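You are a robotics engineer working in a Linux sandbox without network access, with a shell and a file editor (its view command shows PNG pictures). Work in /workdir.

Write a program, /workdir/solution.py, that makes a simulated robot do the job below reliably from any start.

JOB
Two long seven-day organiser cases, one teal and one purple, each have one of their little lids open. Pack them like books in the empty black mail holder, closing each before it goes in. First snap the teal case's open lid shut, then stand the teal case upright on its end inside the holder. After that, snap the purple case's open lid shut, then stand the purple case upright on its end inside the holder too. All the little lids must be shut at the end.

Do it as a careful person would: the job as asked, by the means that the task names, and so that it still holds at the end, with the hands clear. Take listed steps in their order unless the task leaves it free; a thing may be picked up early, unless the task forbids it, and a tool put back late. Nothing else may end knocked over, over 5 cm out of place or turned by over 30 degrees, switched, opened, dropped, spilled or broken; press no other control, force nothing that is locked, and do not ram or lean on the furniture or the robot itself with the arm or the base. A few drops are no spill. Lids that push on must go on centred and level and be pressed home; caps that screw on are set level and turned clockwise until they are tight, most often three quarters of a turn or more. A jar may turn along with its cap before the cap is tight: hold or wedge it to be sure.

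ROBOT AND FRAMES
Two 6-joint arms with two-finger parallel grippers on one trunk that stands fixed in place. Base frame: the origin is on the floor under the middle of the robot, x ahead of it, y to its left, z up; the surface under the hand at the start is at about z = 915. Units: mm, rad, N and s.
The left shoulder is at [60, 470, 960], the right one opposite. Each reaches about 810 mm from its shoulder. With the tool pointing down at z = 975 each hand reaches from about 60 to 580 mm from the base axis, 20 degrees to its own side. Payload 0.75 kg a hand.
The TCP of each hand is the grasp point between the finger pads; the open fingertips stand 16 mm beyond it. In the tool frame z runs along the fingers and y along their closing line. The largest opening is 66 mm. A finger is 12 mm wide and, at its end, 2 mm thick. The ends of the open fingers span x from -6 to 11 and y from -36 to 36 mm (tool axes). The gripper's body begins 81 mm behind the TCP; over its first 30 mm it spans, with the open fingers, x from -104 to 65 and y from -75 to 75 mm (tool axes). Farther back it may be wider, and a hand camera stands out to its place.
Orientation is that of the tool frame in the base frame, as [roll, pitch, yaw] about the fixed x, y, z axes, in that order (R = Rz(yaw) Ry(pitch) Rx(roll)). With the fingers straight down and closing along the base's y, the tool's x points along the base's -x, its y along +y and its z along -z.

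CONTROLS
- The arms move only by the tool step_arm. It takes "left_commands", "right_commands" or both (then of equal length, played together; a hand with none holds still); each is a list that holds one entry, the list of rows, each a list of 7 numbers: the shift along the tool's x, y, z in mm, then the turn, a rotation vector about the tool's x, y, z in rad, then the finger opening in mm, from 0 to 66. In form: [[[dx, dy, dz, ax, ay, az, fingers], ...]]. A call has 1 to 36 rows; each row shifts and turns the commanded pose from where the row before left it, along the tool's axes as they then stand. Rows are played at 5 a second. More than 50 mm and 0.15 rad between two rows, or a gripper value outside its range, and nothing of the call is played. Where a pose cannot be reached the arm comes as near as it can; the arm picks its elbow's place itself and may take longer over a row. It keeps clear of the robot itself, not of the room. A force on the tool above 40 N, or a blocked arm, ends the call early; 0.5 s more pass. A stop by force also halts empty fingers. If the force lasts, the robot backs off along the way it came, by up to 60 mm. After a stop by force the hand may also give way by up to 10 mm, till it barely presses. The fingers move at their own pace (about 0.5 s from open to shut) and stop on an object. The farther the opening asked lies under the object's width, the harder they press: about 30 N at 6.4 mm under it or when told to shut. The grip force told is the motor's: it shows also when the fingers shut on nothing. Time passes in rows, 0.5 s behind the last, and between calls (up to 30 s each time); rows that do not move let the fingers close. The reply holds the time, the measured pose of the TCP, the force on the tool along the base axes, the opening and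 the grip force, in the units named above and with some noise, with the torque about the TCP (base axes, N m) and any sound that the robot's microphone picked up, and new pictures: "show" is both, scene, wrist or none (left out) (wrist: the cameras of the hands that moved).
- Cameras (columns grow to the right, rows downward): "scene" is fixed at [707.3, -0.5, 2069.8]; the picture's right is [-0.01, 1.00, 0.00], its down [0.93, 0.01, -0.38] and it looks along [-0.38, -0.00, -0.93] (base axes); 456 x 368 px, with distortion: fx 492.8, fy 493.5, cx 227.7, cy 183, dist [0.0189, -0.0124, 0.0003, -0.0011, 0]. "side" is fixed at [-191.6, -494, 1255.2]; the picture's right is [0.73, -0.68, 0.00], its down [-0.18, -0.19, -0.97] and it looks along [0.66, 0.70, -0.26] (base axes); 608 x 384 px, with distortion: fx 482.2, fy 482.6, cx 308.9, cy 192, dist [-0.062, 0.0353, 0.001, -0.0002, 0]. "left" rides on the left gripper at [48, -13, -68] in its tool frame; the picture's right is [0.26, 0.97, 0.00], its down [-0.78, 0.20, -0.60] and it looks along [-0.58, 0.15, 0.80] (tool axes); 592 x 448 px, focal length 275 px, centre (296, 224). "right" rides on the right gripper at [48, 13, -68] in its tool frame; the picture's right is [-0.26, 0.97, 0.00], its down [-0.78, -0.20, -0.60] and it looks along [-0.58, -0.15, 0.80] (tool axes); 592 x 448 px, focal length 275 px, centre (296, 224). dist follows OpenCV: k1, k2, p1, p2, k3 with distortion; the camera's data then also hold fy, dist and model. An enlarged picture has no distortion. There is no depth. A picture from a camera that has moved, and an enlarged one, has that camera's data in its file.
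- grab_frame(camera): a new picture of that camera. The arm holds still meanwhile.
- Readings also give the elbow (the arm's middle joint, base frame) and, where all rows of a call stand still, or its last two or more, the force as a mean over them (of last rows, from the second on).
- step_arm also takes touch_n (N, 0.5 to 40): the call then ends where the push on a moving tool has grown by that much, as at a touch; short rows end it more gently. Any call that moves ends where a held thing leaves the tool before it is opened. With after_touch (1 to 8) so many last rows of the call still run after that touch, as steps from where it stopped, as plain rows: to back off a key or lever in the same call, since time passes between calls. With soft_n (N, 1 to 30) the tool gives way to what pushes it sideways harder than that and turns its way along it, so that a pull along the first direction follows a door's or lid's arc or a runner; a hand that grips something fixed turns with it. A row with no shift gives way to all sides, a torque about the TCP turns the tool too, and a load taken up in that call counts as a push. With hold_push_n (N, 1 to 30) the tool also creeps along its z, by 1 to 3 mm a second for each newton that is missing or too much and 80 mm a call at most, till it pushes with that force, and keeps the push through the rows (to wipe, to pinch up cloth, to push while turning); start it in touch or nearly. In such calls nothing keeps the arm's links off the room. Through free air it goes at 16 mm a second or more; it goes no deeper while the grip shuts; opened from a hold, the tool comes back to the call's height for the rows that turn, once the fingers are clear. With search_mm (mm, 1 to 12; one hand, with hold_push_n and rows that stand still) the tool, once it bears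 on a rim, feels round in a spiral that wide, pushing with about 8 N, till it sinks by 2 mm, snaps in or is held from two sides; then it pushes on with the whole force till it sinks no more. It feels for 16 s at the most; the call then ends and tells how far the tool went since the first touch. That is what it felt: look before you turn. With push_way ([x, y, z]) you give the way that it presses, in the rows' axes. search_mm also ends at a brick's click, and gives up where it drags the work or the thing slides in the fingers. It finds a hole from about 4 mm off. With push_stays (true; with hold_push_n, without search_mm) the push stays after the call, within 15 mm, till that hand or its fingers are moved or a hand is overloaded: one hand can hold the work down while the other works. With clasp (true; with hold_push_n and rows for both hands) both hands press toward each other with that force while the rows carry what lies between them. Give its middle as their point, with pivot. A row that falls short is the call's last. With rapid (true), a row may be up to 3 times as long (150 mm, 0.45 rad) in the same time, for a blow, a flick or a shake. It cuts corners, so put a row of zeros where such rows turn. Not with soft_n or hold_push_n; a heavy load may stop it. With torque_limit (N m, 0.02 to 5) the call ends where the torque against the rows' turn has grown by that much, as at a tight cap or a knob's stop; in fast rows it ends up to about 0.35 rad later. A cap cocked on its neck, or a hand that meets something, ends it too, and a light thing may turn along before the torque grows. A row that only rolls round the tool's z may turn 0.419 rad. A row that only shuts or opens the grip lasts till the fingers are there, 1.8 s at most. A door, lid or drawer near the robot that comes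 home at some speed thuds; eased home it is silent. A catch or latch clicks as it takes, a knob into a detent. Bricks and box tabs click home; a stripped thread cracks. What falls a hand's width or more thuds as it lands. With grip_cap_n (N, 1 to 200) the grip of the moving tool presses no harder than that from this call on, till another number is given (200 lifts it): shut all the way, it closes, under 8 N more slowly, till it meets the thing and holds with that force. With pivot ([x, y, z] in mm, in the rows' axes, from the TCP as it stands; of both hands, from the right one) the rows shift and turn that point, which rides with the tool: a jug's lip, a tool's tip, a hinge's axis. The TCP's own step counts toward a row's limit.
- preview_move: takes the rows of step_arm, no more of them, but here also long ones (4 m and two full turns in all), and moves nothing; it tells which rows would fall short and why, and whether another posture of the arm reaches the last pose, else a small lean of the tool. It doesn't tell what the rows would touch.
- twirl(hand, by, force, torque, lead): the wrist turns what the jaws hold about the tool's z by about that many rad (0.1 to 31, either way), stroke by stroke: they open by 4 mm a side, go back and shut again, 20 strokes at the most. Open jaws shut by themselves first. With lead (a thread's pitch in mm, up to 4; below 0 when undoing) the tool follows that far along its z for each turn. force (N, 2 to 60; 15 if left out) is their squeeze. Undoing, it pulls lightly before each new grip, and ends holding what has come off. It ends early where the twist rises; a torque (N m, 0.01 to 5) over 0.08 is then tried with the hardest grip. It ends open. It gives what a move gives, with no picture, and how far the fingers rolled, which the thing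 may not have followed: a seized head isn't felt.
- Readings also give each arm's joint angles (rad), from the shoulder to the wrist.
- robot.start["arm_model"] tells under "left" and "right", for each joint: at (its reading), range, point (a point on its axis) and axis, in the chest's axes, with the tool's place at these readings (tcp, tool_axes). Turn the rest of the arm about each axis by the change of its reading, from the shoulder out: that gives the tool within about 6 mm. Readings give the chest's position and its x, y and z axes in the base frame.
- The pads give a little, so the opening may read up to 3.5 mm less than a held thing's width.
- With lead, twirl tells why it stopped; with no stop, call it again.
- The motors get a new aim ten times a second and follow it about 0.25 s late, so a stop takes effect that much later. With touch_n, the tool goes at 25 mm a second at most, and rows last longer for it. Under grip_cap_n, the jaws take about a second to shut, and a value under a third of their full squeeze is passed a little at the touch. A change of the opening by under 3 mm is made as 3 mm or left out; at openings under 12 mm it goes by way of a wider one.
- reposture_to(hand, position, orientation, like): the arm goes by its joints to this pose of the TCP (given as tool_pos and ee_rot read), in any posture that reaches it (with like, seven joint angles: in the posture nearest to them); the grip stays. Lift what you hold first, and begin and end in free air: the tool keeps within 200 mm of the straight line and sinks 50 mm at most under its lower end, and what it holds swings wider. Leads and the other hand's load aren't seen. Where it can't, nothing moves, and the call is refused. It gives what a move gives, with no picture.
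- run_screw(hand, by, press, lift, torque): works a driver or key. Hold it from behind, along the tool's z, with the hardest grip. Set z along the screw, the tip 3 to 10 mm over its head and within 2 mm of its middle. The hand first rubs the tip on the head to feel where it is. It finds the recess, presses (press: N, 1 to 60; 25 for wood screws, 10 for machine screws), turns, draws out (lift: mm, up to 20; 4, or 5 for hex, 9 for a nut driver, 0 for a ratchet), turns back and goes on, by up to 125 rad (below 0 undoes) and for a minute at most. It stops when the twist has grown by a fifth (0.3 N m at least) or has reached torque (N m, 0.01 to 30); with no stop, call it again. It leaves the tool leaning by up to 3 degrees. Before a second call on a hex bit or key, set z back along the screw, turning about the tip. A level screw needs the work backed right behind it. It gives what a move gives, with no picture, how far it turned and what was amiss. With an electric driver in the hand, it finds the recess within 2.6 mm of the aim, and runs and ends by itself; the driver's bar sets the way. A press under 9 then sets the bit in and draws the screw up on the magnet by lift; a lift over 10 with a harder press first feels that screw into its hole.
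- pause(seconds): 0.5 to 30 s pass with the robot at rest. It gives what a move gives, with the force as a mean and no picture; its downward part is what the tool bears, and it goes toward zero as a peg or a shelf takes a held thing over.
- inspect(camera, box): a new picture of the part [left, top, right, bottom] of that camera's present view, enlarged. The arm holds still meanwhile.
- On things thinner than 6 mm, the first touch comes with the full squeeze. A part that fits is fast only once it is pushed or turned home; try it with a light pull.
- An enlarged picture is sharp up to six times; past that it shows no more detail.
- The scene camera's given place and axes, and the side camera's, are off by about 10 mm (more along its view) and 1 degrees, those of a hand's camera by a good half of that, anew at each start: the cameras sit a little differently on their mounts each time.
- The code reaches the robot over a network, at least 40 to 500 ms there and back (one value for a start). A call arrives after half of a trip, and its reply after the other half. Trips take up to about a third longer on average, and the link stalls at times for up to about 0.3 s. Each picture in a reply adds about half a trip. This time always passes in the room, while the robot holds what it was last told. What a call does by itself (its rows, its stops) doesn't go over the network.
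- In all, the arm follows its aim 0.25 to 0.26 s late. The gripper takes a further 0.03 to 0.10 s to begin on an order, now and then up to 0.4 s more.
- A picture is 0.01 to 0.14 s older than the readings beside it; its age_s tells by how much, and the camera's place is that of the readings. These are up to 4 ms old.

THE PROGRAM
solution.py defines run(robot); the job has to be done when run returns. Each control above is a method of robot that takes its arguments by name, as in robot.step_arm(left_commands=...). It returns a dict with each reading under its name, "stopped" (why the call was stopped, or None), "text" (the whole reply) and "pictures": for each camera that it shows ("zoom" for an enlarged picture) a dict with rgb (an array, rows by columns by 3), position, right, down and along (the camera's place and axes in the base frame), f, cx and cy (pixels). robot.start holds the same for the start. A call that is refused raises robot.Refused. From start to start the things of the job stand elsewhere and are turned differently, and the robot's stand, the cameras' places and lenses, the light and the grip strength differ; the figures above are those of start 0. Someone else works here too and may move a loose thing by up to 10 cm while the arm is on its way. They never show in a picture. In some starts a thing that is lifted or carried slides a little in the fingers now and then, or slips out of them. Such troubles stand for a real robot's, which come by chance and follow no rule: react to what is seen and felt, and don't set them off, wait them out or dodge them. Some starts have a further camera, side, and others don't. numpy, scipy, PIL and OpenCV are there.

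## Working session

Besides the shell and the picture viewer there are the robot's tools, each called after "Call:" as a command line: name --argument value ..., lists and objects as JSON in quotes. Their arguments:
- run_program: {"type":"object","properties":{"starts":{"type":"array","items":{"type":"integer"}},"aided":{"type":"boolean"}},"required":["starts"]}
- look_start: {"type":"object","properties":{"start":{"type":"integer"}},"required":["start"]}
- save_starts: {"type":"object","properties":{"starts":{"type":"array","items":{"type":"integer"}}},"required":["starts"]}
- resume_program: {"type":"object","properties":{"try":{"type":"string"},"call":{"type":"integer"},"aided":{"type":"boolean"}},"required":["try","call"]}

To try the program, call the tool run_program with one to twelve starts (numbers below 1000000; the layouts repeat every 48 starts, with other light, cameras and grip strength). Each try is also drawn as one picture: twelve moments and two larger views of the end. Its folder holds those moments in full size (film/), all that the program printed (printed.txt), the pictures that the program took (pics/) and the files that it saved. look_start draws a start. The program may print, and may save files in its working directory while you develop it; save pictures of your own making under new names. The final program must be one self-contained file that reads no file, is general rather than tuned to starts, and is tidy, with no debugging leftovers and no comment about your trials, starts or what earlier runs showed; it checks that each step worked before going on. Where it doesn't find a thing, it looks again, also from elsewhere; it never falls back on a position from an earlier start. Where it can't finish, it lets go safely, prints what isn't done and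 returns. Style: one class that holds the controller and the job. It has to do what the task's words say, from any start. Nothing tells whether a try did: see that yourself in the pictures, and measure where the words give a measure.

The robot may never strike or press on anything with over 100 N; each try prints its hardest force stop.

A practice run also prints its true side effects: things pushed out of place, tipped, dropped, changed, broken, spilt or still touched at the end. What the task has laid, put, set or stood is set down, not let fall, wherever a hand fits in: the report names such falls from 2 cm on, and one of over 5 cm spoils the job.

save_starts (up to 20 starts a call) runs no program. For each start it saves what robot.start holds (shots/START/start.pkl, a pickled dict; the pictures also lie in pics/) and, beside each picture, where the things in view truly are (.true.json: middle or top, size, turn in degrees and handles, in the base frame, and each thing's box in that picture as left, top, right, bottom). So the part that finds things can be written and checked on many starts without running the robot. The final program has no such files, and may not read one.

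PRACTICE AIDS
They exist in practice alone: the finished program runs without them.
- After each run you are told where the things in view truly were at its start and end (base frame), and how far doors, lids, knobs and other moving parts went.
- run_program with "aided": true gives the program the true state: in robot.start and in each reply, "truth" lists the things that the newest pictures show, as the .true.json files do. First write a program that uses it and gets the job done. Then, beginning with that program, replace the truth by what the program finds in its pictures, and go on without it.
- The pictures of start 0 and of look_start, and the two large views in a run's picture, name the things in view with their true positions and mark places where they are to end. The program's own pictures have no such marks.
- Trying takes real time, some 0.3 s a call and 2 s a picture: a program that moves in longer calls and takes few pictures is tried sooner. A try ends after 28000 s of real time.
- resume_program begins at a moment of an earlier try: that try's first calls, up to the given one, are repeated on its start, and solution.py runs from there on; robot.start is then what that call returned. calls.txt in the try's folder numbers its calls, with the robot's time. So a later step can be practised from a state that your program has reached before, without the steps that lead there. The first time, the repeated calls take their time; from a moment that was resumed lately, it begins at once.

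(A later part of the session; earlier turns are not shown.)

```bash
cd /workdir; cat src/vision.py
```

```text
# ---------------------------------------------------------------- pictures

def make_view(picture):
    """A picture, undistorted and white-balanced, with its camera's matrix K and given pose T."""
    K = np.array([[picture["f"], 0, picture["cx"] - 0.5],
                  [0, picture.get("fy", picture["f"]), picture["cy"] - 0.5], [0, 0, 1]])
    rgb = np.ascontiguousarray(picture["rgb"])
    if picture.get("dist") is not None:
        rgb = cv2.undistort(rgb, K, np.array(picture["dist"], float))
    im = cv2.GaussianBlur(rgb.astype(np.float32), (0, 0), 0.7)
    some = im[::3, ::3].reshape(-1, 3)
    grey = some[(some.mean(1) > 70) & (some.max(1) < 250) & (np.ptp(some, axis=1) < 0.3 * some.mean(1))]
    if len(grey) > 100:
        grey = grey[grey.mean(1) >= np.median(grey.mean(1))]
        im /= np.median(grey / grey.mean(1, keepdims=True), 0)
    R = Rotation.from_matrix(np.c_[picture["right"], picture["down"], picture["along"]]).as_matrix()
    return Record(T=pose(R, picture["position"]), K=K, im=im, size=np.array(im.shape[1::-1]))


def likeness(im, name):
    """How surely, from 0 to 1, pixels have the colour of the thing named."""
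    r, g, b = np.moveaxis(im, -1, 0)
    y = (r + g + b) / 3 + 25
    if name == "teal":
        like = ((np.minimum(g, b + 0.05 * y) - r - np.maximum(0, b - g - 0.12 * y)) / y - 0.06) / 0.11
    elif name == "purple":
        like = np.minimum(np.minimum(r + 0.08 * y, b) - g - np.maximum(0, r - b), 4 * (r - g) + 0.1 * y) / y * 10 - 1
    else:
        like = np.log(150 / (np.maximum(np.maximum(r, g), b) + 4)) / 3.2
    return np.clip(like, 0, 1)


def project(view, X):
    return X[..., :2] / np.maximum(X[..., 2:], 1) * view.K.diagonal()[:2] + view.K[:2, 2]


def rays_through(view, u):
    return np.c_[(u - view.K[:2, 2]) / view.K.diagonal()[:2], np.ones(len(u))]


def sample(im, u):
    """An image's values at the places u (sets, points, 2); zero outside it."""
    parts = np.array_split(np.asarray(u, np.float32), len(u) // 30000 + 1)
    return np.concatenate([cv2.remap(im, part, None, cv2.INTER_LINEAR) for part in parts])


def cast(boxes, origin, rays):
    """For each ray, the first box that it hits (or -1), how far along the ray, and on which axis' face."""
    which, far, axis = np.full(len(rays), -1), np.full(len(rays), np.inf), np.zeros(len(rays), int)
    for i, (T, half) in enumerate(boxes):
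        o, d = (origin - T[:3, 3]) @ T[:3, :3], rays @ T[:3, :3]
        d[np.abs(d) < 1e-9] = 1e-9
        entries = (-np.sign(d) * half - o) / d
        entry = entries.max(1)
        hit = (entry < ((np.sign(d) * half - o) / d).min(1)) & (entry > 0) & (entry < far)
        which[hit], far[hit], axis[hit] = i, entry[hit], entries[hit].argmax(1)
    return which, far, axis


def depth_map(view, eye, centres, radii, boxes):
    """For a camera at 'eye', how near the given balls and boxes are at each pixel, or close beside it."""
    w, h = view.size // 4
    X, depth = apply(inv(eye), centres), np.full((h, w), 1e4, np.float32)
    for i in np.argsort(-X[:, 2]):
        if X[i, 2] > radii[i] + 12:
            u = np.clip(project(view, X[i]) / 4, -1e4, 1e4).round().astype(int).tolist()
            cv2.circle(depth, u, int(radii[i] * view.K[0, 0] / X[i, 2] / 4 + 0.7), X[i, 2], -1)
    rays = rays_through(view, np.c_[tuple(grid(np.arange(h), np.arange(w))[::-1])] * 4 + 1.5)
    depth = np.minimum(depth, cast(moved(inv(eye), boxes), np.zeros(3), rays)[1].reshape(h, w).astype(np.float32))
    return cv2.resize(cv2.erode(depth, np.ones((3, 3))), view.size.tolist(), interpolation=cv2.INTER_NEAREST)


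# ---------------------------------------------------------------- matching a thing's shape to a picture
# A sight is one thing in one picture: its name and open lids, the view, the depth of what may hide it,
# and the chains of frames that lead to the camera (eye) and to the thing. M is its pose before the camera.

def edge_points(boxes, step):
    """Points along the boxes' edges, with the edges' directions and the ways that point out of the box."""
    found = []
    for (T, half), k, s, t in product(boxes, range(3), (-1, 1), (-1, 1)):
        if half[k] >= 2:
            n = max(1, int(2 * half[k] / step))
            out = np.roll([0, s, t], k)
            X = out * half + np.outer((2 * np.arange(n) + 1) / n - 1, np.eye(3)[k] * half)
            found.append(np.c_[apply(T, X), np.tile(np.r_[T[:3, k], T[:3, :3] @ out], (n, 1))])
    return np.split(np.vstack(found), 3, 1)


def mouth_points(step):
    """Like edge_points, round the holder's mouth."""
    x, y = HOLDER_END - WALL, HOLDER_SIDE - WALL
    P, D, out = edge_points([box((-x, -y, RIM), (x, y, RIM))], step)
    return P[out[:, 2] > 0], D[out[:, 2] > 0], out[out[:, 2] > 0] * (1, 1, 0)


def finger_points(opening):
    """Like edge_points, along the fingers' outline as their own camera sees it."""
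    lines = [((18.2, 20.7, -30), (8.3, 0.2, 18), (0, 1, 0.3), np.linspace(0.25, 0.96, 20)),
             ((8.3, -0.2, 18), (-1.7, -0.3, 17.8), (0, -1, 1), np.linspace(0.25, 0.8, 6)),
             ((-1.7, -0.3, 17.8), (-17.8, 3.9, -30), (-1, -1, 0), np.linspace(0.04, 0.9, 20))]
    found = []
    for s, (a, b, out, shares) in product((-1, 1), lines if opening > 20 else lines[:1]):
        way = np.subtract(b, a)
        found += [np.array([a + t * way + (0, opening / 2, 0), way / np.linalg.norm(way), out]) * (1, s, 1)
                  for t in shares]
    return np.swapaxes(found, 0, 1)


def rough_fit(sight, M):
    """How well poses M fill a thing's outline with its colour and leave the surroundings free of it."""
    if sight.name == "holder":
        P, _, out = map(np.vstack, zip(edge_points(holder_solid(), 60), mouth_points(18)))
        margin, gain, least = 7, 4, 0.3
    else:
        P, _, out = edge_points([box((-CASE_END, -26, 0), (CASE_END, 22, 28))], 22)
        margin, gain, least = 7, 0.7, 0.45
    like, scores = likeness(sight.view.im, sight.name), []
    for part in np.array_split(M, len(M) // 5000 + 1):
        X = apply(part, P - margin * out)
        u = project(sight.view, X)
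        inner, outer = sample(like, u), sample(like, project(sight.view, apply(part, P + margin * out)))
        score = np.clip(gain * (inner - outer), -1, 1) + 0.3 * inner + np.minimum(inner / least - 1, 0)
        scores.append((score * (sample(sight.depth, u) > np.maximum(X[..., 2], 1))).mean(1))
    return np.concatenate(scores)


def finger_contrast(sight, M):
    """How well the fingers' outline, at poses M, follows steps of brightness in a picture."""
    (P, _, out), Y = finger_points(sight.opening), np.log(sight.view.im.max(2) + 10)
    inner, outer = (sample(Y, project(sight.view, apply(M, P + s * out))) for s in (-0.6, 0.6))
    return np.minimum(np.maximum((outer - inner) / 0.5, (inner - outer) / 0.8), 1).mean(1)


def seen_edges(sight, M, boxes, P, D):
    """Of edge points P with directions D, those in sight: indices, pixels, normals, what lies on each side."""
    view, X, eye = sight.view, apply(M, P), inv(M)[:3, 3]
    u = project(view, X)
    along = project(view, X + D @ M[:3, :3].T) - u
    length = np.linalg.norm(along, axis=1)
    ok = (X[:, 2] > 15) & (u > 6).all(1) & (u < view.size - 7).all(1) & (length * X[:, 2] > 0.2 * view.K[0, 0])
    i = np.flatnonzero(ok & (sample(sight.depth, u[None])[0] > X[:, 2]))
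    i = i[cast(boxes, eye, P[i] - eye)[1] > 1 - 1 / X[i, 2]]
    n = along[i] / length[i, None] @ [[0, 1], [-1, 0]]
    return i, u[i], n, [cast(boxes, eye, rays_through(view, u[i] + s * n) @ M[:3, :3]) for s in (-1.5, 1.5)]


def profiles(view, u, n, reach):
    """The picture along the normals n through the pixels u."""
    steps, along = np.arange(-reach - 5, reach + 6)[:, None], n @ [[0, 1], [-1, 0]]
    places = [np.clip((u + k * along)[:, None] + steps * n[:, None], 0, view.size - 1) for k in (-1.5, 0, 1.5)]
    return sum(sample(view.im, place) for place in places) / 3


def ahead(A, *steps):
    """The mean of profiles A so many pixels farther along."""
    return sum(np.roll(A, -k, axis=1) for k in steps) / len(steps)


def best_steps(P, u, n, score, fine, least):
    """The match of edge points P: in each profile the best scoring place, refined on the peak of 'fine'."""
    reach, row = score.shape[1] // 2 - 5, np.arange(len(score))
    steps = np.arange(-reach - 5, reach + 6)
    k = (score * np.exp(-0.6 * (steps / reach) ** 2) * (np.abs(steps) <= reach)).argmax(1)
    value, k = score[row, k], np.clip(k, 2, len(steps) - 3)
    k += np.argmax([fine[row, k + j] for j in (-1, 0, 1)], 0) - 1
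    a, b, c = (fine[row, k + j] for j in (-1, 0, 1))
    offset = steps[k] + np.clip(0.5 * (a - c) / np.minimum(a - 2 * b + c, -1e-6), -0.5, 0.5)
    return Record(P=P, n=n, u=u + offset[:, None] * n, weight=np.clip(2 * value, 0, 1) * (value > least))


def match_case(sight, M, reach):
    """A case's outline and, once it is nearly in place, the lids' borders and the seams between them."""
    boxes, scale = case_boxes(sight.lids), sight.view.K[0, 0] / max(60, np.linalg.norm(M[:3, 3]))
    P, D, _ = edge_points(boxes, np.clip(6 / scale, 2.5, 6))
    seams = [(LID_PITCH * (i - 2.5), y, 27.8) for i in range(LIDS - 1) if not {i, i + 1} & set(sight.lids)
             for y in np.linspace(-27, 19, 12)]
    is_seam = np.r_[np.zeros(len(P), bool), np.ones(len(seams), bool)]
    P, D = np.vstack([P] + seams), np.vstack([D] + [(0, 1, 0)] * len(seams))
    i, u, n, (A, B) = seen_edges(sight, M, boxes, P, D)
    a, b = (np.where(which < 0, 0, 1 + which % 2) for which, _, _ in (A, B))    # nothing, body or tab, lid
    n[a < b] *= -1
    in_seam = (np.abs(P[i, 0] % LID_PITCH - 17) < 1.5) & (np.abs(P[i, 0]) < 110) & (P[i, 2] < 29) & (D[i, 1] > 0.9)
    outline = ~in_seam & (a * b == 0) & (a + b > 0)
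    border = ~in_seam & (a * b == 2) & (np.where(a < b, B[2], A[2]) == 2)
    keep = outline | (reach <= 8) & (is_seam[i] | border)
    if keep.sum() < 8:
        return None
    i, u, n, outline = i[keep], u[keep], n[keep], outline[keep, None]
    I, seam = profiles(sight.view, u, n, reach), is_seam[i, None]
    C, Y = likeness(I, sight.name), np.log(I.mean(2) + 15)
    slope = np.linalg.norm(ahead(I, 1) - ahead(I, -1), axis=2)
    inner, outer, w = ahead(C, -2, -3), ahead(C, 2, 3), int(np.clip(round(1.3 * scale + 0.5), 2, 4))
    edge = np.maximum(inner - outer, 0) * np.minimum(1, 0.4 + slope / 60) * (1 + slope / 400)
    fall = 2 * np.maximum(ahead(Y, -1) - ahead(Y, 1), 0) * inner * outer
    dip = 3 * np.maximum(np.minimum(ahead(Y, w), ahead(Y, -w)) - Y, 0) * ahead(C, w) * ahead(C, -w)
    score = np.where(outline, edge, np.where(seam, dip, fall))
    return best_steps(P[i], u, n, score, np.where(seam, -Y, slope), 0.2)


def match_dark(sight, M, reach):
    """The outline of the black fingers, or that of the black holder and of its mouth, which is darker still."""
    if sight.name in LENSES:
        boxes, (P, D, out) = [], finger_points(sight.opening)
        count, reach = len(P), min(reach, 4)
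    else:
        boxes, step = holder_solid(), np.clip(6 * np.linalg.norm(M[:3, 3]) / sight.view.K[0, 0], 3, 8)
        P, D, out = map(np.vstack, zip(mouth_points(step), edge_points(boxes, step)))
        count = len(mouth_points(step)[0])
    i, u, n, (A, B) = seen_edges(sight, M, boxes, P, D)
    outward = ((project(sight.view, apply(M, P[i] + out[i])) - u) * n).sum(1) > 0
    n[np.where(i < count, ~outward, A[0] < 0)] *= -1
    keep = (i < count) != ((A[0] < 0) != (B[0] < 0))
    if keep.sum() < 8:
        return None
    G = profiles(sight.view, u[keep], n[keep], reach).max(2)
    Y, dark = np.log(G + 10), np.clip((120 - np.minimum(ahead(G, -2), ahead(G, -3))) / 40, 0, 1)
    rise = np.maximum(ahead(Y, 1, 2) - ahead(Y, -1, -2), 0) * dark
    return best_steps(P[i][keep], u[keep], n[keep], rise, ahead(G, 1) - ahead(G, -1), 0.18)


def match(sight, M, reach):
    return (match_case if sight.name in COLOURS else match_dark)(sight, M, reach)


def misses(view, M, found):
    """How many pixels the edges found lie beside those of the thing at M."""
    return ((found.u - project(view, apply(M, found.P))) * found.n).sum(1)


def agreement(sight, M):
    """How many edge points of a thing at M are seen in their place, and how many were looked for."""
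    found = match(sight, M, 4)
    if found is None:
        return np.zeros(2)
    return np.array([((np.abs(misses(sight.view, M, found)) < 1.6) & (found.weight > 0)).sum(), len(found.P)])


# ---------------------------------------------------------------- the belief about where everything is
# It holds the poses of the fixed cameras, of each real hand against its reading, of each hand's lens
# and of the things, and each arm's true joint angles less their readings, with the covariance of all errors.

LENSES = ("left lens", "right lens")
FRAMES = ("scene", "side", "left", "right", "holder") + LENSES + COLOURS
OFFSETS = ("left joints", "right joints")
BLOCK = {name: slice(6 * i, 6 * i + 6) for i, name in enumerate(FRAMES + OFFSETS)}
LEVEL = np.array([1, 1, 0.03, 0.01, 0.01, 0.4])      # the doubt about a thing that lies on the counter
ANYHOW = np.array([1, 1, 0.7, 0.7, 0.7, 0.7])       # and about one that may have turned any way


def loosen(belief, name, spread):
    """Add to the doubt about a frame's shifts (mm) and turns (degrees) along its parent's axes."""
    belief.cov[BLOCK[name], BLOCK[name]] += np.diag((np.asarray(spread) * np.repeat([1, DEG], 3)) ** 2)


def assume(belief, name, T, spread):
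    belief.pose[name] = T
    belief.cov[BLOCK[name]] = belief.cov[:, BLOCK[name]] = 0
    loosen(belief, name, spread)


def blank_belief():
    return Record(pose=dict.fromkeys(FRAMES, np.eye(4)), offsets=dict.fromkeys(OFFSETS, np.zeros(6)),
                  cov=np.diag(np.repeat([1, (1.3 * DEG) ** 2], (6 * len(FRAMES), 6 * len(OFFSETS)))))


def copy_of(belief):
    return Record(pose=dict(belief.pose), offsets=dict(belief.offsets), cov=belief.cov.copy())


def carry_over(belief, side, change):
    """Let a hand's error follow its joints' offsets to a posture in which the tool's jacobian differs by 'change'."""
    F = np.eye(len(belief.cov))
    F[BLOCK[side], BLOCK[side + " joints"]] = change
    belief.pose[side] = nudge(belief.pose[side], change @ belief.offsets[side + " joints"])
    belief.cov = F @ belief.cov @ F.T


def chained(belief, chain):
    """The pose at the end of a chain of given poses and named frames."""
    T = np.eye(4)
    for link in chain:
        T = T @ (belief.pose[link] if isinstance(link, str) else link)
    return T


def relation(belief, sight):
    """A thing's pose before the camera, and how that follows the errors of the frames."""
    to_camera = inv(chained(belief, sight.eye))
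    M, J = to_camera @ chained(belief, sight.thing), np.zeros((6, len(belief.cov)))
    for chain, sign in ((sight.thing, 1), (sight.eye, -1)):
        for k, link in enumerate(chain):
            if isinstance(link, str):
                parent = to_camera @ chained(belief, chain[:k])
                R, lever = parent[:3, :3], M[:3, 3] - (parent @ belief.pose[link])[:3, 3]
                J[:, BLOCK[link]] += sign * np.block([[R, np.cross(R.T, lever).T], [0 * R, R]])
    return M, J


def rough_pose(belief, sight):
    """The pose before the camera, among those that the belief allows, that fits the picture best."""
    M, J = relation(belief, sight)
    root, best = np.linalg.cholesky(J @ belief.cov @ J.T + 1e-9 * np.eye(6)), np.zeros(6)
    for scale in (1.3, 0.6, 0.3, 0.15):
        draws = best + scale * np.vstack([np.zeros(6), np.random.default_rng(int(100 * scale)).normal(size=(500, 6))])
        best = draws[(rough_fit(sight, nudge(M, draws @ root.T)) - 0.002 * (draws ** 2).sum(1)).argmax()]
    return nudge(M, root @ best)


def adjusted(belief, sights):
    """The belief that fits both the old one and the sights."""
    new, prior, offset = copy_of(belief), np.linalg.inv(belief.cov), np.zeros(len(belief.cov))
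    rough = [sight for sight in sights if sight.name in COLOURS]
    for reach in [None] * bool(rough) + [14, 8, 5, 3]:
        if reach is None:
            matches = [(sight, match(sight, rough_pose(new, sight), 14)) for sight in rough]
        else:
            matches = [(sight, match(sight, relation(new, sight)[0], reach)) for sight in sights]
        for width in (40, 15, 6, 3) if reach is None else np.maximum(reach / np.array([2, 3, 4]), 0.9):
            A, b = prior.copy(), -prior @ offset
            for sight, found in matches:
                if found is not None:
                    M, J = relation(new, sight)
                    X, r = apply(M, found.P), misses(sight.view, M, found)
                    g = found.n * sight.view.K.diagonal()[:2] / X[:, 2:]
                    g = np.c_[g, -(g * X[:, :2]).sum(1) / X[:, 2]]
                    J = np.c_[g, np.cross(X - M[:3, 3], g)] @ J
                    weight = found.weight / (1 + (r / width) ** 2) ** 2 / (2 * min(width, 2)) ** 2
                    A, b = A + J.T @ (J * weight[:, None]), b + J.T @ (r * weight)
            offset = offset + np.linalg.solve(A, b)
            new.pose = {name: nudge(belief.pose[name], offset[BLOCK[name]]) for name in FRAMES}
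    new.offsets = {name: belief.offsets[name] + offset[BLOCK[name]] for name in OFFSETS}
    new.cov = np.linalg.inv(A)
    return new


def poses_on_counter(belief, sights, rests, around, reach):
    """Poses on the counter, in any of the ways to rest, at the spots where the sights show a thing's colour."""
    steps = np.arange(-reach, reach + 1, 14)
    x, y = grid(around[0] + steps, around[1] + steps)
    spots, likes = np.c_[x, y, 0 * x + COUNTER_Z], np.zeros(len(x))
    for sight in sights:
        X = apply(inv(chained(belief, sight.eye)), spots + (0, 0, RIM if sight.name == "holder" else 20))
        like, u = cv2.dilate(likeness(sight.view.im, sight.name), np.ones((9, 9))), project(sight.view, X)[None]
        likes += np.where(sample(sight.depth, u) > X[:, 2], sample(like, u), 0.5)[0] / len(sights)
    spots = spots[np.argsort(-likes)[:np.clip((likes > 0.45).sum(), 20, 900 / np.sqrt(len(rests))).astype(int)]]
    spot, yaw, rest = grid(np.arange(len(spots)), np.arange(0, 360, 10) * DEG, np.arange(len(rests)))
    return pose(turn(2, yaw), spots[spot]) @ np.array(rests)[rest]


def propped_rests():
    """The ways in which a case can lie with one end on something."""
    T = (pose(turn(1, np.array([-28, -17, -8, 8, 17, 28]) * DEG))[:, None] @ RESTS).reshape(-1, 4, 4)
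    return shift(z=-COUNTER_Z - height_of(T)) @ T


def poses_in_holder():
    """Poses, in the holder's frame, in which a case may stand or lean in it."""
    x, y, across, along, facing, end = np.random.default_rng(0).uniform(-1, 1, (6, 60000))
    R = turn(1, 55 * DEG * along ** 3) @ turn(0, 18 * DEG * across ** 3) @ turn(2, np.pi * facing)
    K = pose(R @ turn(1, np.sign(end) * np.pi / 2), np.c_[90 * x, 25 * y, 0 * x] + CASE_END * R[:, :, 2]) @ shift(z=-13)
    K = shift(z=FLOOR - COUNTER_Z - height_of(K)) @ K
    return K[gaps(apply(K, CASE_POINTS), 0, holder_walls(np.eye(4), 60)) > -4]


def poses_in_hand(slip):
    """Poses to which a case may have slid in the fingers from 'slip'."""
    rng = np.random.default_rng(0)
    spread = np.array([20, 2, 20, 8 * DEG, 35 * DEG, 8 * DEG]) * rng.uniform(0.1, 1.3, (8000, 1))
    return nudge(slip, spread * rng.normal(size=spread.shape))


def lens_poses(given, sights):
    """The few distinct poses of a hand's lens, near the given one, that fit its sights of the fingers best."""
    rng = np.random.default_rng(0)
    T = shift(*rng.normal(0, 5.5, (3, 8000))) @ given
    scores = sum(finger_contrast(sight, inv(T)) for sight in sights)
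    for _ in range(4):
        near = shift(*rng.normal(0, 1, (3, 300))) @ T[scores.argmax()]
        scores[np.linalg.norm(T[:, :3, 3] - near[:, :3, 3].mean(0), axis=1) < 4] = -np.inf
        yield near[sum(finger_contrast(sight, inv(near)) for sight in sights).argmax()]


def fit_at(belief, sights, T):
    """The rough fit of a thing to its sights for each of the poses T of its frame."""
    trial = Record(pose={**belief.pose, sights[0].name: T})
    return sum(rough_fit(sight, inv(chained(belief, sight.eye)) @ chained(trial, sight.thing)) for sight in sights)


def best_fits(belief, sights, T, count, free=LEVEL):
    """The distinct poses, near those given and changed only in the 'free' ways, that fit the sights best."""
    draws = np.random.default_rng(0).normal(size=(300, 6)) * free * np.repeat([1, DEG], 3)
    scores, places = fit_at(belief, sights, T), []
    for _ in range(count):
        best = T[scores.argmax()]
        alike = np.einsum("nij,ij->n", T[:, :3, :3], best[:3, :3]) > 2.7
        scores[alike & (np.linalg.norm(T[:, :3, 3] - best[:3, 3], axis=1) < 45)] = -np.inf
        for scale in (7, 3):
            near = nudge(best, scale * draws)
            best = near[fit_at(belief, sights, near).argmax()]
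        places.append(best)
    return np.array(places)[np.argsort(-fit_at(belief, sights, np.array(places)))]


def edge_counts(belief, sights):
    return sum(agreement(sight, relation(belief, sight)[0]) for sight in sights)


def support(belief, sights):
    """The edge points seen in their place, less those that are missing."""
    seen, sought = edge_counts(belief, sights)
    return 2 * seen - sought


def share_seen(belief, sights):
    seen, sought = edge_counts(belief, sights)
    return (seen + 2) / (sought + 4)


def with_lids(sights, lids):
    return [Record(**{**vars(sight), "lids": lids}) for sight in sights]


def read_lids(belief, sights, angles=(70,)):
    """The open lids of a case, with their angles, as they fit the sights best."""
    lids, score = {}, support(belief, with_lids(sights, {}))
    while True:
        options = [{**lids, i: angle * DEG} for i in range(LIDS) if i not in lids for angle in angles]
        scores = [support(belief, with_lids(sights, option)) for option in options]
        if max(scores, default=-np.inf) < score + 20:
            return lids
        lids, score = options[int(np.argmax(scores))], max(scores)


def refitted(belief, sights, T, spread):
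    """The belief that fits the sights of a thing which is taken to be near T."""
    guess = copy_of(belief)
    assume(guess, sights[0].name, T, spread)
    return adjusted(guess, with_lids(sights, {}))


def identify(belief, sights, places, spread):
    """Of the places where a thing may be, the one best borne out, with the belief and the open lids there."""
    results = []
    for T in places:
        fitted = refitted(belief, sights, T, spread)
        lids = read_lids(fitted, sights) if sights[0].name in COLOURS else {}
        seen = with_lids(sights, lids)
        results.append(Record(score=support(fitted, seen), share=share_seen(fitted, seen), belief=fitted, lids=lids))
    return max(results, key=lambda result: result.score)
```

```bash
cd /workdir; cat src/planning.py
```

```text
# ---------------------------------------------------------------- planning
# A plan's risk adds up how near it comes to obstacles and to the ends of the joints' ranges.

def risk_of(clearance):
    return np.exp(np.minimum((10 - clearance) / 5, 20))


def safest(plans):
    return min(plans, key=lambda plan: plan.risk)


def joints_for(arm, T):
    """Joint angles that bring the real hand to poses T; arm.skew leads from the read pose to the real one."""
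    return inverse(arm.side, T @ inv(arm.skew))


def path_risk(arm, T, opening, world):
    """Risk of short tool paths T (paths, poses, 4, 4)."""
    q = joints_for(arm, T)
    room = leeway(q).min(1)
    room[~(np.abs(np.diff(q, axis=1)).max((1, 2), initial=0) < 1.2)] = -1
    ok = np.flatnonzero(room > 0.03)
    risk = np.full(len(T), np.inf)
    fingers, palm = finger_balls(opening), palm_balls(arm.side)
    tips = np.interp(fingers[:, 2], (-10, 16), (2, 12))      # the tips are meant to come near the counter
    for part in np.array_split(ok, len(ok) // 300 + 1):
        corners = forward(arm.side, q[part])[1]
        links, radii = link_balls(corners)
        F, P = apply(T[part], fingers[:, :3]), apply(T[part], palm[:, :3])
        solid = world.fixed + world.holder + arm.avoid
        clear = [gaps(F, fingers[:, 3], solid + world.standing), gaps(F, fingers[:, 3] - tips, [world.counter]),
                 gaps(P, palm[:, 3], solid + world.standing + [world.counter]) - 3,
                 gaps(links, radii, solid + world.standing + [world.counter]) - 5,
                 gaps_to_own_arm(P[..., :-3, :], palm[:-3, 3], corners) + 8]
        if world.lying:
            clear += [gaps(F, fingers[:, 3], world.lying) + 8, gaps(P, palm[:, 3], world.lying)]
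        risk[part] = sum(risk_of(c.min(1)) for c in clear)
    risk[ok] += np.exp((0.05 - room[ok]) / 0.08) + np.exp((0.09 - room[ok]) / 0.025)
    for S in world.shunned:
        alike = np.einsum("...ij,ij", T[..., :3, :3], S[:3, :3]) > 2.96
        risk += 2 * (alike & (np.linalg.norm(T[..., :3, 3] - S[:3, 3], axis=-1) < 25)).any(1)
    return risk


# For each face of a case that may be on top: the grasp's place across it, its height, and that of a level hand.
GRIPS = ((-4, 24, 26), (17, 2, 4), (0, -1, -6), (-15, 8, 8))
GRIP_WIDTHS = (48, 31, 48, 31)


def grasp_choices(side, face, leans, alongs):
    """Grasps from a face of a case that clear it with the palm, their top ends, and what each adds to the risk.
    A grasp lies 'along' from the middle towards the end (+-1) that is to be on top, and leans towards it."""
    end, roll, lean, along = grid((1, -1), (0, np.pi), np.array(leans) * DEG, alongs)
    across, steep, level = GRIPS[face]
    spot = np.c_[end * along, 0 * end + across, steep + (level - steep) * np.sin(lean) ** 2]
    G = pose(turn(0, face * np.pi / 2)) @ pose(turn(1, end * lean) @ turn(2, roll) @ DOWN, spot) @ shift(-3)
    palm = palm_balls(side)
    risk = risk_of(gaps(apply(G, palm[:, :3]), palm[:, 3], case_solid(np.eye(4))))
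    ok = (risk < 1) & ((along > 0) | (end > 0))
    return G[ok], end[ok], (risk + 0.1 * (along / 100) ** 2 + 0.1 * np.sin(lean) ** 2)[ok]


def pick_path(T):
    """Poses of an approach and a lift for grasps T; a case is lifted higher out of the holder."""
    lift = np.where(T[..., 2, 3] > COUNTER_Z + RIM, RIM + 20, 50)
    return np.stack([T @ shift(z=-55), T, shift(z=lift) @ T], -3)


def standing_pose(end, facing, x, y):
    """A case on its end on the holder's floor, its underside facing the given way, centred on (x, y)."""
    end, facing, x, y = np.broadcast_arrays(end, facing, x, y)
    R = turn(2, facing) @ turn(0, (end < 0) * np.pi) @ turn(1, -np.pi / 2)
    section = CASE_SECTION @ R[..., :2, 1:].swapaxes(-1, -2)
    middle = (section.max(-2) + section.min(-2)) / 2
    return pose(R, np.stack([x - middle[..., 0], y - middle[..., 1], np.full(x.shape, FLOOR + CASE_END)], -1))


def entry_path(K, tilt):
    """A case's poses, in the holder's frame, from above the rim down to the standing poses K. It starts
    tilted along the holder by 'tilt', with its foot kept off the end wall, and straightens as it sinks."""
    rim = RIM - FLOOR
    lift = np.array([rim + 32, rim + 18, rim - 5, rim - 35, rim - 65, 15, 0])
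    angle = np.asarray(tilt)[..., None] * np.array([1, 1, 0.85, 0.6, 0.3, 0, 0])
    way = np.sign(tilt)[..., None]
    section = apply(K, CASE_POINTS[:6])[..., 0]
    middle, half = (section.max(-1) + section.min(-1))[..., None] / 2, np.ptp(section, axis=-1)[..., None] / 2
    lift = lift + half * np.abs(np.sin(angle))
    reach = way * middle + np.maximum(rim - lift, 0) * np.abs(np.tan(angle)) + half / np.cos(angle)
    back = np.maximum(reach - np.maximum(HOLDER_END - WALL - 14, way * middle + half), 0)
    back[..., :2] = back[..., 2:3]
    return (shift(middle - way * back, 0, FLOOR + lift) @ pose(turn(1, angle))
            @ shift(-middle, 0, -FLOOR) @ K[..., None, :, :])


def fit_risk(path, world):
    """Risk that a case on paths (paths, poses, 4, 4) meets the holder's walls or topples a case standing in it."""
    P = apply(path, CASE_POINTS)
    return risk_of(gaps(P, 0, holder_walls(world.H, 15)).min(1) + 2) + risk_of(gaps(P, 0, world.standing).min(1)) ** 1.5


def place_risk(arm, G, path, world):
    """Risk of taking a case, held at G, along paths (paths, poses, 4, 4) into the holder and backing off."""
    T = path @ G[..., None, :, :]
    risk = path_risk(arm, np.concatenate([T, T[:, -1:] @ shift(z=-45)], 1), WIDE_OPEN - 2, world)
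    ok = np.isfinite(risk)
    risk[ok] += fit_risk(path[ok], world)
    return risk


def placings(arm, G, end, slots, world):
    """For each grasp, the least risky way to stand the case at one of the slots: risks and the case's paths."""
    g, facing, slot, y = grid(np.arange(len(G)), np.arange(-180, 180, 10) * DEG, np.arange(len(slots)), (0, -7))
    K = standing_pose(end[g], facing, np.array(list(slots))[slot], y)
    bias = 0.3 * np.cos(facing) ** 2 + np.array(list(slots.values()))[slot]
    ok = leeway(joints_for(arm, world.H @ K @ G[g])) > 0.03
    g, K, bias = g[ok], K[ok], bias[ok]
    last = (world.H @ K)[:, None]
    first = path_risk(arm, last @ G[g][:, None], WIDE_OPEN - 2, world) + fit_risk(last, world) + bias
    keep = [i for k in range(len(G)) for i in sorted(np.flatnonzero((g == k) & (first < 12)), key=first.__getitem__)[:10]]
    i, tilt = grid(np.array(keep, int), np.array([0, -15, 15, -30, 30, -45, 45]) * DEG)
    paths = world.H @ entry_path(K[i], tilt)
    risks = place_risk(arm, G[g[i]], paths, world) + bias[i] + 0.8 * np.abs(tilt)
    risk, path = np.full(len(G), np.inf), np.zeros((len(G),) + paths.shape[1:])
    for j in np.argsort(-risks):
        risk[g[i[j]]], path[g[i[j]]] = risks[j], paths[j]
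    return risk, path


STEEP, ALONGS = (-30, -15, 0, 15, 30, 45), (34, 68, 102)
LEANS = STEEP + (60, 75, 90, 97, 105, 112)
SLOTS = (-62, -35, -5, 25, 58)
DETOUR, TOO_RISKY = 1.0, 60.0


def lying_places(face, world):
    """Poses in which a case can lie on the counter, clear of everything, at most a little over an edge."""
    x, y, yaw = grid(np.arange(-40, 300, 20), np.arange(-290, -30, 15), np.arange(-180, 180, 15) * DEG)
    K = pose(turn(2, yaw), np.stack([x, y, 0 * x], -1)) @ RESTS[face]
    P = apply(K, CASE_POINTS)[..., :2]
    over = np.maximum(np.subtract(COUNTER_FROM, P), P - COUNTER_TO).max((1, 2))
    K = world.room @ K[over < 50]
    return K[gaps(apply(K, CASE_POINTS), 0, world.fixed + world.holder + world.lying) > 25]


def pick_table(arm, places, G, world):
    """The risk of each grasp G (columns) on a case at each of the places (rows)."""
    T = (places[:, None] @ G).reshape(-1, 4, 4)
    return path_risk(arm, pick_path(T), WIDE_OPEN, world).reshape(len(places), len(G))


def plan_relocation(arms, face, starts, goals, goal_risk, world):
    """For a case at each of the starts, the best way to lay it down at one of the goals."""
    plans = [Record(risk=np.inf) for _ in starts]
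    for arm in arms:
        G, _, risk = grasp_choices(arm.side, face, STEEP, (0, *ALONGS))
        take = risk + pick_table(arm, starts, G, world)
        useful = np.argsort(take.min(0))[:40]
        G, take = G[useful], take[:, useful]
        leave = goal_risk[:, None] + pick_table(arm, goals, G, world) + DETOUR
        q = joints_for(arm, goals[:, None] @ G)
        for i, K in enumerate(starts):
            total = take[i] + leave + 0.08 * np.nan_to_num(np.abs(q - joints_for(arm, K @ G)).sum(-1))
            goal, g = np.unravel_index(total.argmin(), total.shape)
            if total[goal, g] < plans[i].risk:
                plans[i] = Record(risk=total[goal, g], arm=arm, grasp=G[g], goal=goals[goal], path=None)
    return plans


def onward_risks(arm, G, risks, limit, places, world):
    """For a case at each of the places, the least risk of taking it into the holder by one of the grasps G."""
    least, useful = np.full(len(places), np.inf), 0
    for j in np.argsort(risks):
        if risks[j] < limit and useful < 8:
            picks = pick_table(arm, places, G[j][None], world)[:, 0]
            least, useful = np.minimum(least, risks[j] + picks), useful + (picks < 3).any()
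    return least


def plan_standing(arms, face, K, slots, world):
    """The next step for the case at K: either a grasp from that face and a path into the holder, or, where
    that is less risky, a grasp and a goal on the counter from which it can be taken better."""
    best, options = Record(risk=np.inf), []
    for arm in arms:
        G, end, risk = grasp_choices(arm.side, face, LEANS, ALONGS)
        placing, paths = placings(arm, G, end, slots, world)
        risk = risk + placing
        total = risk + pick_table(arm, K[None], G, world)[0]
        options.append((arm, G, risk))
        j = total.argmin()
        if total[j] < best.risk:
            best = Record(risk=total[j], arm=arm, grasp=G[j], goal=None, path=paths[j])
    places = lying_places(face, world)
    risk = np.min([onward_risks(*option, min(best.risk - 1.5 * DETOUR, TOO_RISKY), places, world)
                   for option in options], 0)
    top = np.argsort(risk)[:200]
    if not len(top) or best.risk <= risk[top[0]] + DETOUR:
        return best
    best = safest([best] + plan_relocation(arms, face, K[None], places[top], risk[top], world))
    if best.risk <= risk[top[0]] + 4 * DETOUR:
        return best
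    stops = places[np.linspace(0, len(places) - 1, 90).astype(int)]
    onward = np.array([plan.risk for plan in plan_relocation(arms, face, stops, places[top], risk[top], world)])
    return safest([best] + plan_relocation(arms, face, K[None], stops, onward, world))


def slot_costs(arms, K, world):
    """For each slot, the risk that a case standing there leaves for the next one, which lies at K."""
    costs = []
    for x in SLOTS:
        then = Record(**{**vars(world), "lying": [], "standing": [box((x - 29, -26, 0), (x + 29, 26, 242), world.H)]})
        free = {other: 0 for other in SLOTS if abs(other - x) > 55}
        costs.append(min(plan_standing(arms, face_up(K), K, free, then).risk, TOO_RISKY / 2))
    return dict(zip(SLOTS, np.subtract(costs, min(costs))))


def stroke_poses(paths):
    """Poses of the shut hand, in many attitudes, in which its lowest point follows one of the paths."""
    path, back, along, yaw = grid(np.arange(len(paths)), np.arange(-30, 46, 15) * DEG, np.arange(-45, 46, 15) * DEG,
                                  np.arange(0, 360, 30) * DEG)
    R = turn(0, -back) @ turn(1, along) @ turn(2, yaw) @ DOWN
    corners = TIP_CORNERS @ R.swapaxes(-1, -2)
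    weights = np.exp(-corners[..., 2:] / 0.7)
    return pose(R[:, None], np.array(paths)[path] - (weights * corners).sum(1)[:, None] / weights.sum(1)[:, None])


def finger_risk(G, boxes):
    """Risk that the shut fingers brush the boxes on paths G."""
    fingers = finger_balls(0)
    return risk_of(gaps(apply(G, fingers[:, :3]), fingers[:, 3], boxes).min(1) + 8)


def best_stroke(arms, K, G, cost, world):
    """The least risky of the strokes G on a case at K: an arm and its poses in the case's frame."""
    cost = cost + 3 * (1 + G[:, 0, 2, 2])      # a leaning hand yields sideways as it presses
    plans = []
    for arm in arms:
        risk = cost + path_risk(arm, K @ G, 0, world) + path_risk(arm, K @ G[:, :1], WIDE_OPEN, world)
        plans.append(Record(risk=risk.min(), arm=arm, path=G[risk.argmin()]))
    return safest(plans)


def plan_closing(arms, K, lids, world):
    """A stroke that ends on the front of the first open lid; it starts behind the lid if that stands up."""
    i = min(lids)
    if lids[i] > 15 * DEG:
        paths = [[(y, 112), (y, 62), (15, 60), (0, 56), (-8, 48), (-12, 40), (-15, 35)] for y in (30, 42, 54)]
    else:
        paths = [[(-15, 112), (-15, 62), (-15, 35)]]
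    G = stroke_poses([[(LID_PITCH * (i - 3), y, z) for y, z in path] for path in paths])
    forwards, others = -G[:, 0, 1, 2], tab_boxes(lids)[:i] + tab_boxes(lids)[i + 1:]
    G[:, -1, 1, 3] += 8 * forwards      # a hand that points forwards would tip the case sooner
    cost = (4 * np.maximum(-forwards, 0) + 0.2 * G[:, 0, 1, 0] ** 2 + 0.1 * G[:, 0, 0, 0] * np.sign(i - 3)
            + finger_risk(G[:, :2], case_solid(np.eye(4), lids)) + finger_risk(shift(z=-7) @ G[:, -1:], others))
    return best_stroke(arms, K, G, cost, world)


def plan_righting(arms, K, lids, world):
    """A stroke across the top of a case that lies on its side, from its lids towards its underside."""
    rest = RESTS[face_up(K)]
    way = -np.sign(rest[1, 2])
    G = stroke_poses([[(x, -75 * way, 112), (x, -75 * way, 73), (x, -75 * way, 38), (x, 10 * way, 38)]
                      for x in LID_PITCH * np.arange(-2.5, 3)])
    beside_lid = np.min([np.abs(G[:, -1, 0, 3] - LID_PITCH * (i - 3)) for i in lids], 0)
    cost = finger_risk(G[:, :3], case_solid(rest, lids)) + risk_of(beside_lid - 30) + (G[:, -1, 0, 3] / 100) ** 2
    plan = best_stroke(arms, K @ inv(rest), G, cost, world)
    return Record(risk=plan.risk, arm=plan.arm, path=inv(rest) @ plan.path)


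def awkwardness(arms, K, lids, world):
    """The least risk in shutting the open lids of a case at K and in picking it up."""
    picks = []
    for arm in arms:
        G, _, risk = grasp_choices(arm.side, 0, STEEP, (0, *ALONGS))
        picks.append((risk + pick_table(arm, K[None], G, world)[0]).min())
    return min(picks) + (plan_closing(arms, K, lids, world).risk if lids else 0)


def plan_dragging(arms, K, lids, world):
    """A stroke that draws a case along the counter to a less awkward place; None if that isn't worth it."""
    best, limit = None, min(awkwardness(arms, K, lids, world), TOO_RISKY) - 2 * DETOUR
    outline = apply(K, CASE_POINTS * (1, 1, 0) + (0, 0, 14))
    for length, heading in product((30, 45, 60, 80), np.arange(0, 360, 20) * DEG):
        way = length * np.array([np.cos(heading), np.sin(heading), 0])
        goal, swept = K @ shift(*way), outline + np.linspace(0, 1, 6)[:, None, None] * (K[:3, :3] @ way)
        clear = gaps(swept, 0, world.fixed + world.holder)
        toll = length / 100 + risk_of(gaps(swept[1:], 0, world.lying).min() + 13)     # the other case may be nudged
        if limit < toll + 1 or clear.min() < min(clear[0] - 1, 12):
            continue
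        if not on_counter((inv(world.room) @ goal)[:2, 3], (60, 70, 70, 70)):
            continue
        risk = toll + awkwardness(arms, goal, lids, world)
        if risk < limit:
            spots = [np.array([LID_PITCH * (i - 3), -6 * np.sin(heading), 28]) for i in range(1, 6) if i not in lids]
            G = stroke_poses([[spot + (0, 0, 84), spot + (0, 0, 34), spot + (0, 0, 7), spot + way,
                               spot + way + (0, 0, 84)] for spot in spots])
            cost = finger_risk(shift(z=-7) @ G[:, 1:3], tab_boxes(lids)) + (G[:, 2, 0, 3] / 150) ** 2
            plan = best_stroke(arms, K, G, cost, world)
            if risk + plan.risk < limit:
                best, limit = Record(arm=plan.arm, path=plan.path[:3], way=K[:3, :3] @ way), risk + plan.risk
    return best


def plan_overlook(arm, lens, spot, world):
    """The least risky pose from which a hand's camera has a good view of a spot."""
    x, y, z, pitch, yaw = grid((-80, 0, 80, 160), (-110, -170, -230), (170, 230, 290), np.array([0, 30, 60]) * DEG,
                               np.arange(0, 360, 30) * DEG)
    T = world.room @ pose(turn(2, yaw) @ turn(1, -pitch) @ DOWN, np.c_[x, y, z])
    X = apply(inv(T @ lens), spot)
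    risk = path_risk(arm, T[:, None], WIDE_OPEN, world) + 4 * np.arccos(X[:, 2] / np.linalg.norm(X, axis=1)) ** 2
    return Record(risk=risk.min(), arm=arm, pose=T[risk.argmin()])


def clearances(arm, q, load, world):
    """How far postures q keep the arm, and a case held at 'load' in the tool frame, from everything."""
    solid = world.fixed + world.holder + world.standing + world.lying + [world.counter] + arm.avoid
    T, corners = forward(arm.side, q)
    palm = palm_balls(arm.side)[:-3]
    least = np.minimum(gaps(*arm_balls(arm.side, q, arm.opening, arm.skew), solid),
                       gaps_to_own_arm(apply(T, palm[:, :3]), palm[:, 3], corners) + 18)
    if load is not None:
        P = apply(T @ arm.skew @ load, CASE_POINTS)
        least = np.minimum(least, np.minimum(gaps(P, 0, solid), gaps_to_own_arm(P, 0, corners)))
    return least


JOINT_REACH = np.array([500, 450, 400, 220, 280, 150])     # about how far a joint's turn moves things, per rad


def joint_line(a, b, step):
    n = int(np.linalg.norm((b - a) * JOINT_REACH) / step) + 1
    return a + np.linspace(0, 1, n + 1)[1:, None] * (b - a)


def swing_clearances(T, load, world):
    """How far a case held by hands at T stays from the holder and what stands in it, should it swing down a bit."""
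    (x, _, z), down = load[:3, 3], -T[:, 2, :3]
    swing = np.clip(np.arctan2(z * down[:, 0] - x * down[:, 2], x * down[:, 0] + z * down[:, 2]), -35 * DEG, 35 * DEG)
    K = T[:, None] @ pose(turn(1, swing[:, None] * (0, 0.5, 1))) @ load
    return gaps(apply(K, CASE_POINTS.reshape(-1, 6, 3)[::2].reshape(-1, 3)), 0, world.holder + world.standing).min(1)


def travel_toll(arm, q, load, world):
    """What it costs to pass through postures q, and their clearances."""
    clear = clearances(arm, q, load, world)
    toll = 1 + np.exp(np.minimum((22 - clear) / 5, 12))
    toll += np.clip(-gaps(*arm_balls(arm.side, q, 0, arm.skew), UNSEEN) / 10, 0, 10)
    if load is not None:
        T = forward(arm.side, q)[0] @ arm.skew
        middle = (inv(world.room) @ T @ load)[:, :3, 3]
        inside = np.minimum(middle[:, :2] - COUNTER_FROM, COUNTER_TO - middle[:, :2]).min(1)
        toll += np.clip((50 - inside) / 25, 0, 6) + middle[:, 2] / 200      # should it slip, the counter is to catch it
        toll += np.exp((35 - np.maximum(swing_clearances(T, load, world), 0)) / 9)
    return toll, clear


def stopovers(arm, way, rng):
    """Postures that a better way may lead through: behind the ends of this one, above it and all round it."""
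    ends = forward(arm.side, way[[0, -1]])[0]
    along = rng.choice(np.vstack([joint_line(a, b, 20) for a, b in zip(way, way[1:])]), 150)
    scatter = rng.normal(0, (0.3, 0.3, 0.3, 0.5, 0.4, 0.5), along.shape) * rng.random((len(along), 1))
    poses = [[T @ shift(z=-d) for T in ends for d in (25, 60, 110)]]
    poses += [shift(z=np.array([25, 60, 110, 170, 240, 320])) @ T for T in ends]
    for T in [*ends] * 25 + [*forward(arm.side, along)[0]]:
        poses += [[nudge(T, rng.normal((0, 0, 200, 0, 0, 0), (90, 90, 110, 0.3, 0.3, 0.3)) * rng.random())]]
    q = np.vstack([inverse(arm.side, np.vstack(poses)), along + scatter])
    return q[leeway(q) > np.clip(leeway(way[0]), 0, 0.05)]


def any_way(start, goal, is_free, rng):
    """Grow a tree of free moves from each end till the two meet; the postures on the way, or None."""
    low = np.maximum(np.minimum(start, goal) - 1.2, JOINT_MIN + 0.05)
    high = np.minimum(np.maximum(start, goal) + 1.2, JOINT_MAX - 0.05)
    trees = [[[start]], [[goal]]]      # each holds the chains of postures from its root
    for step in range(1200):
        target, tips = rng.uniform(low, high), {}
        for k in (step % 2, 1 - step % 2):
            chain = trees[k][np.linalg.norm(([c[-1] for c in trees[k]] - target) * JOINT_REACH, axis=1).argmin()]
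            line = joint_line(chain[-1], target, 12)[:None if tips else 20]
            free = np.cumprod(is_free(line)).sum()
            if free < min(len(line), 3):
                break
            target = line[-1] if free == len(line) else line[free - 2]
            tips[k] = chain + [target]
            trees[k].append(tips[k])
            if len(tips) == 2 and free == len(line):
                return np.array(tips[0] + tips[1][-2::-1])
    return None


def plan_travel(arm, start, goal, load, world):
    """Postures from start to goal on a short way that keeps clear of everything; None if there is none."""
    rng = np.random.default_rng(len(world.shunned))
    allowed = min(clearances(arm, np.array([start, goal]), load, world).min() - 3, 6)

    def improved(way):
        q = stopovers(arm, way, rng)
        q = np.vstack([way, q[clearances(arm, q, load, world) > 8]])
        length = np.linalg.norm((q[:, None] - q) * JOINT_REACH, axis=-1)
        tolls = travel_toll(arm, q, load, world)[0]
        cost = 30 + length * (tolls[:, None] + tolls) / 2 * np.maximum(length / 400, 1)
        tried = np.eye(len(q), dtype=bool)
        best = list(range(len(way)))
        for step in range(151):      # legs are tried only as they come to lie on the cheapest way
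            legs = [(a, b) for a, b in zip(best, best[1:]) if not tried[a, b]]
            for a, b in legs:
                tolls, clear = travel_toll(arm, joint_line(q[a], q[b], 12), load, world)
                cost[a, b] = cost[b, a] = 30 + length[a, b] * tolls.mean() * (1 if clear.min() > allowed else 1e6)
                tried[a, b] = tried[b, a] = True
            known = cost if step < 150 else np.where(tried, cost, np.inf)
            before, best = dijkstra(known, indices=len(way) - 1, return_predecessors=True)[1], [0]
            while best[-1] != len(way) - 1:
                best.append(before[best[-1]])
            if tried[best[:-1], best[1:]].all():
                return q[best]

    def least_clearance(way):
        return min(clearances(arm, joint_line(a, b, 12), load, world).min() for a, b in zip(way, way[1:]))

    way = improved(np.array([start, goal]))
    if least_clearance(way) <= allowed:
        way = any_way(start, goal, lambda q: clearances(arm, q, load, world) > allowed + 2, rng)
        if way is None:
            return None
        way = improved(way)
    for _ in range(3):
        if load is not None or len(way) > 3 or least_clearance(way) < allowed + 12:
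            way = improved(way)
    return way


def resting_posture(arm, now, eyes, world):
    """A posture over the robot's own table that is out of the way of the work and of the cameras' view of it."""
    x, y, z, pitch = grid(np.arange(-40, 200, 40), np.arange(130, 340, 40), (1000, 1060, 1120), np.array([0, 30, 60]) * DEG)
    spots = np.c_[x, y * np.sign(SHOULDER[arm.side][1]), z]
    way = spots - SHOULDER[arm.side]
    q = inverse(arm.side, pose(turn(2, np.arctan2(way[:, 1], way[:, 0])) @ turn(1, np.pi - pitch), spots))
    q = q[leeway(q) > 0.15]
    centres, radii = arm_balls(arm.side, q, WIDE_OPEN, arm.skew)
    work = apply(world.room, np.array([(0, 0, 200), (-80, -40, 100), (0, -230, 0), (200, -100, 0), (0, -150, 200)]))
    cost = travel_toll(arm, q, None, world)[0] + 0.1 * np.abs(q - now).sum(1)
    cost += 5 * np.exp(-gaps(centres, radii, [box((-200, -330, 0), (300, 40, 400), world.room)]) / 60)
    for eye, spot in product(eyes, work):
        line = (spot - eye) / np.linalg.norm(spot - eye)
        cost += 0.5 * np.exp(-np.maximum((np.linalg.norm(np.cross(centres - eye, line), axis=-1) - radii).min(1), 0) / 30)
    return q[cost.argmin()]
```

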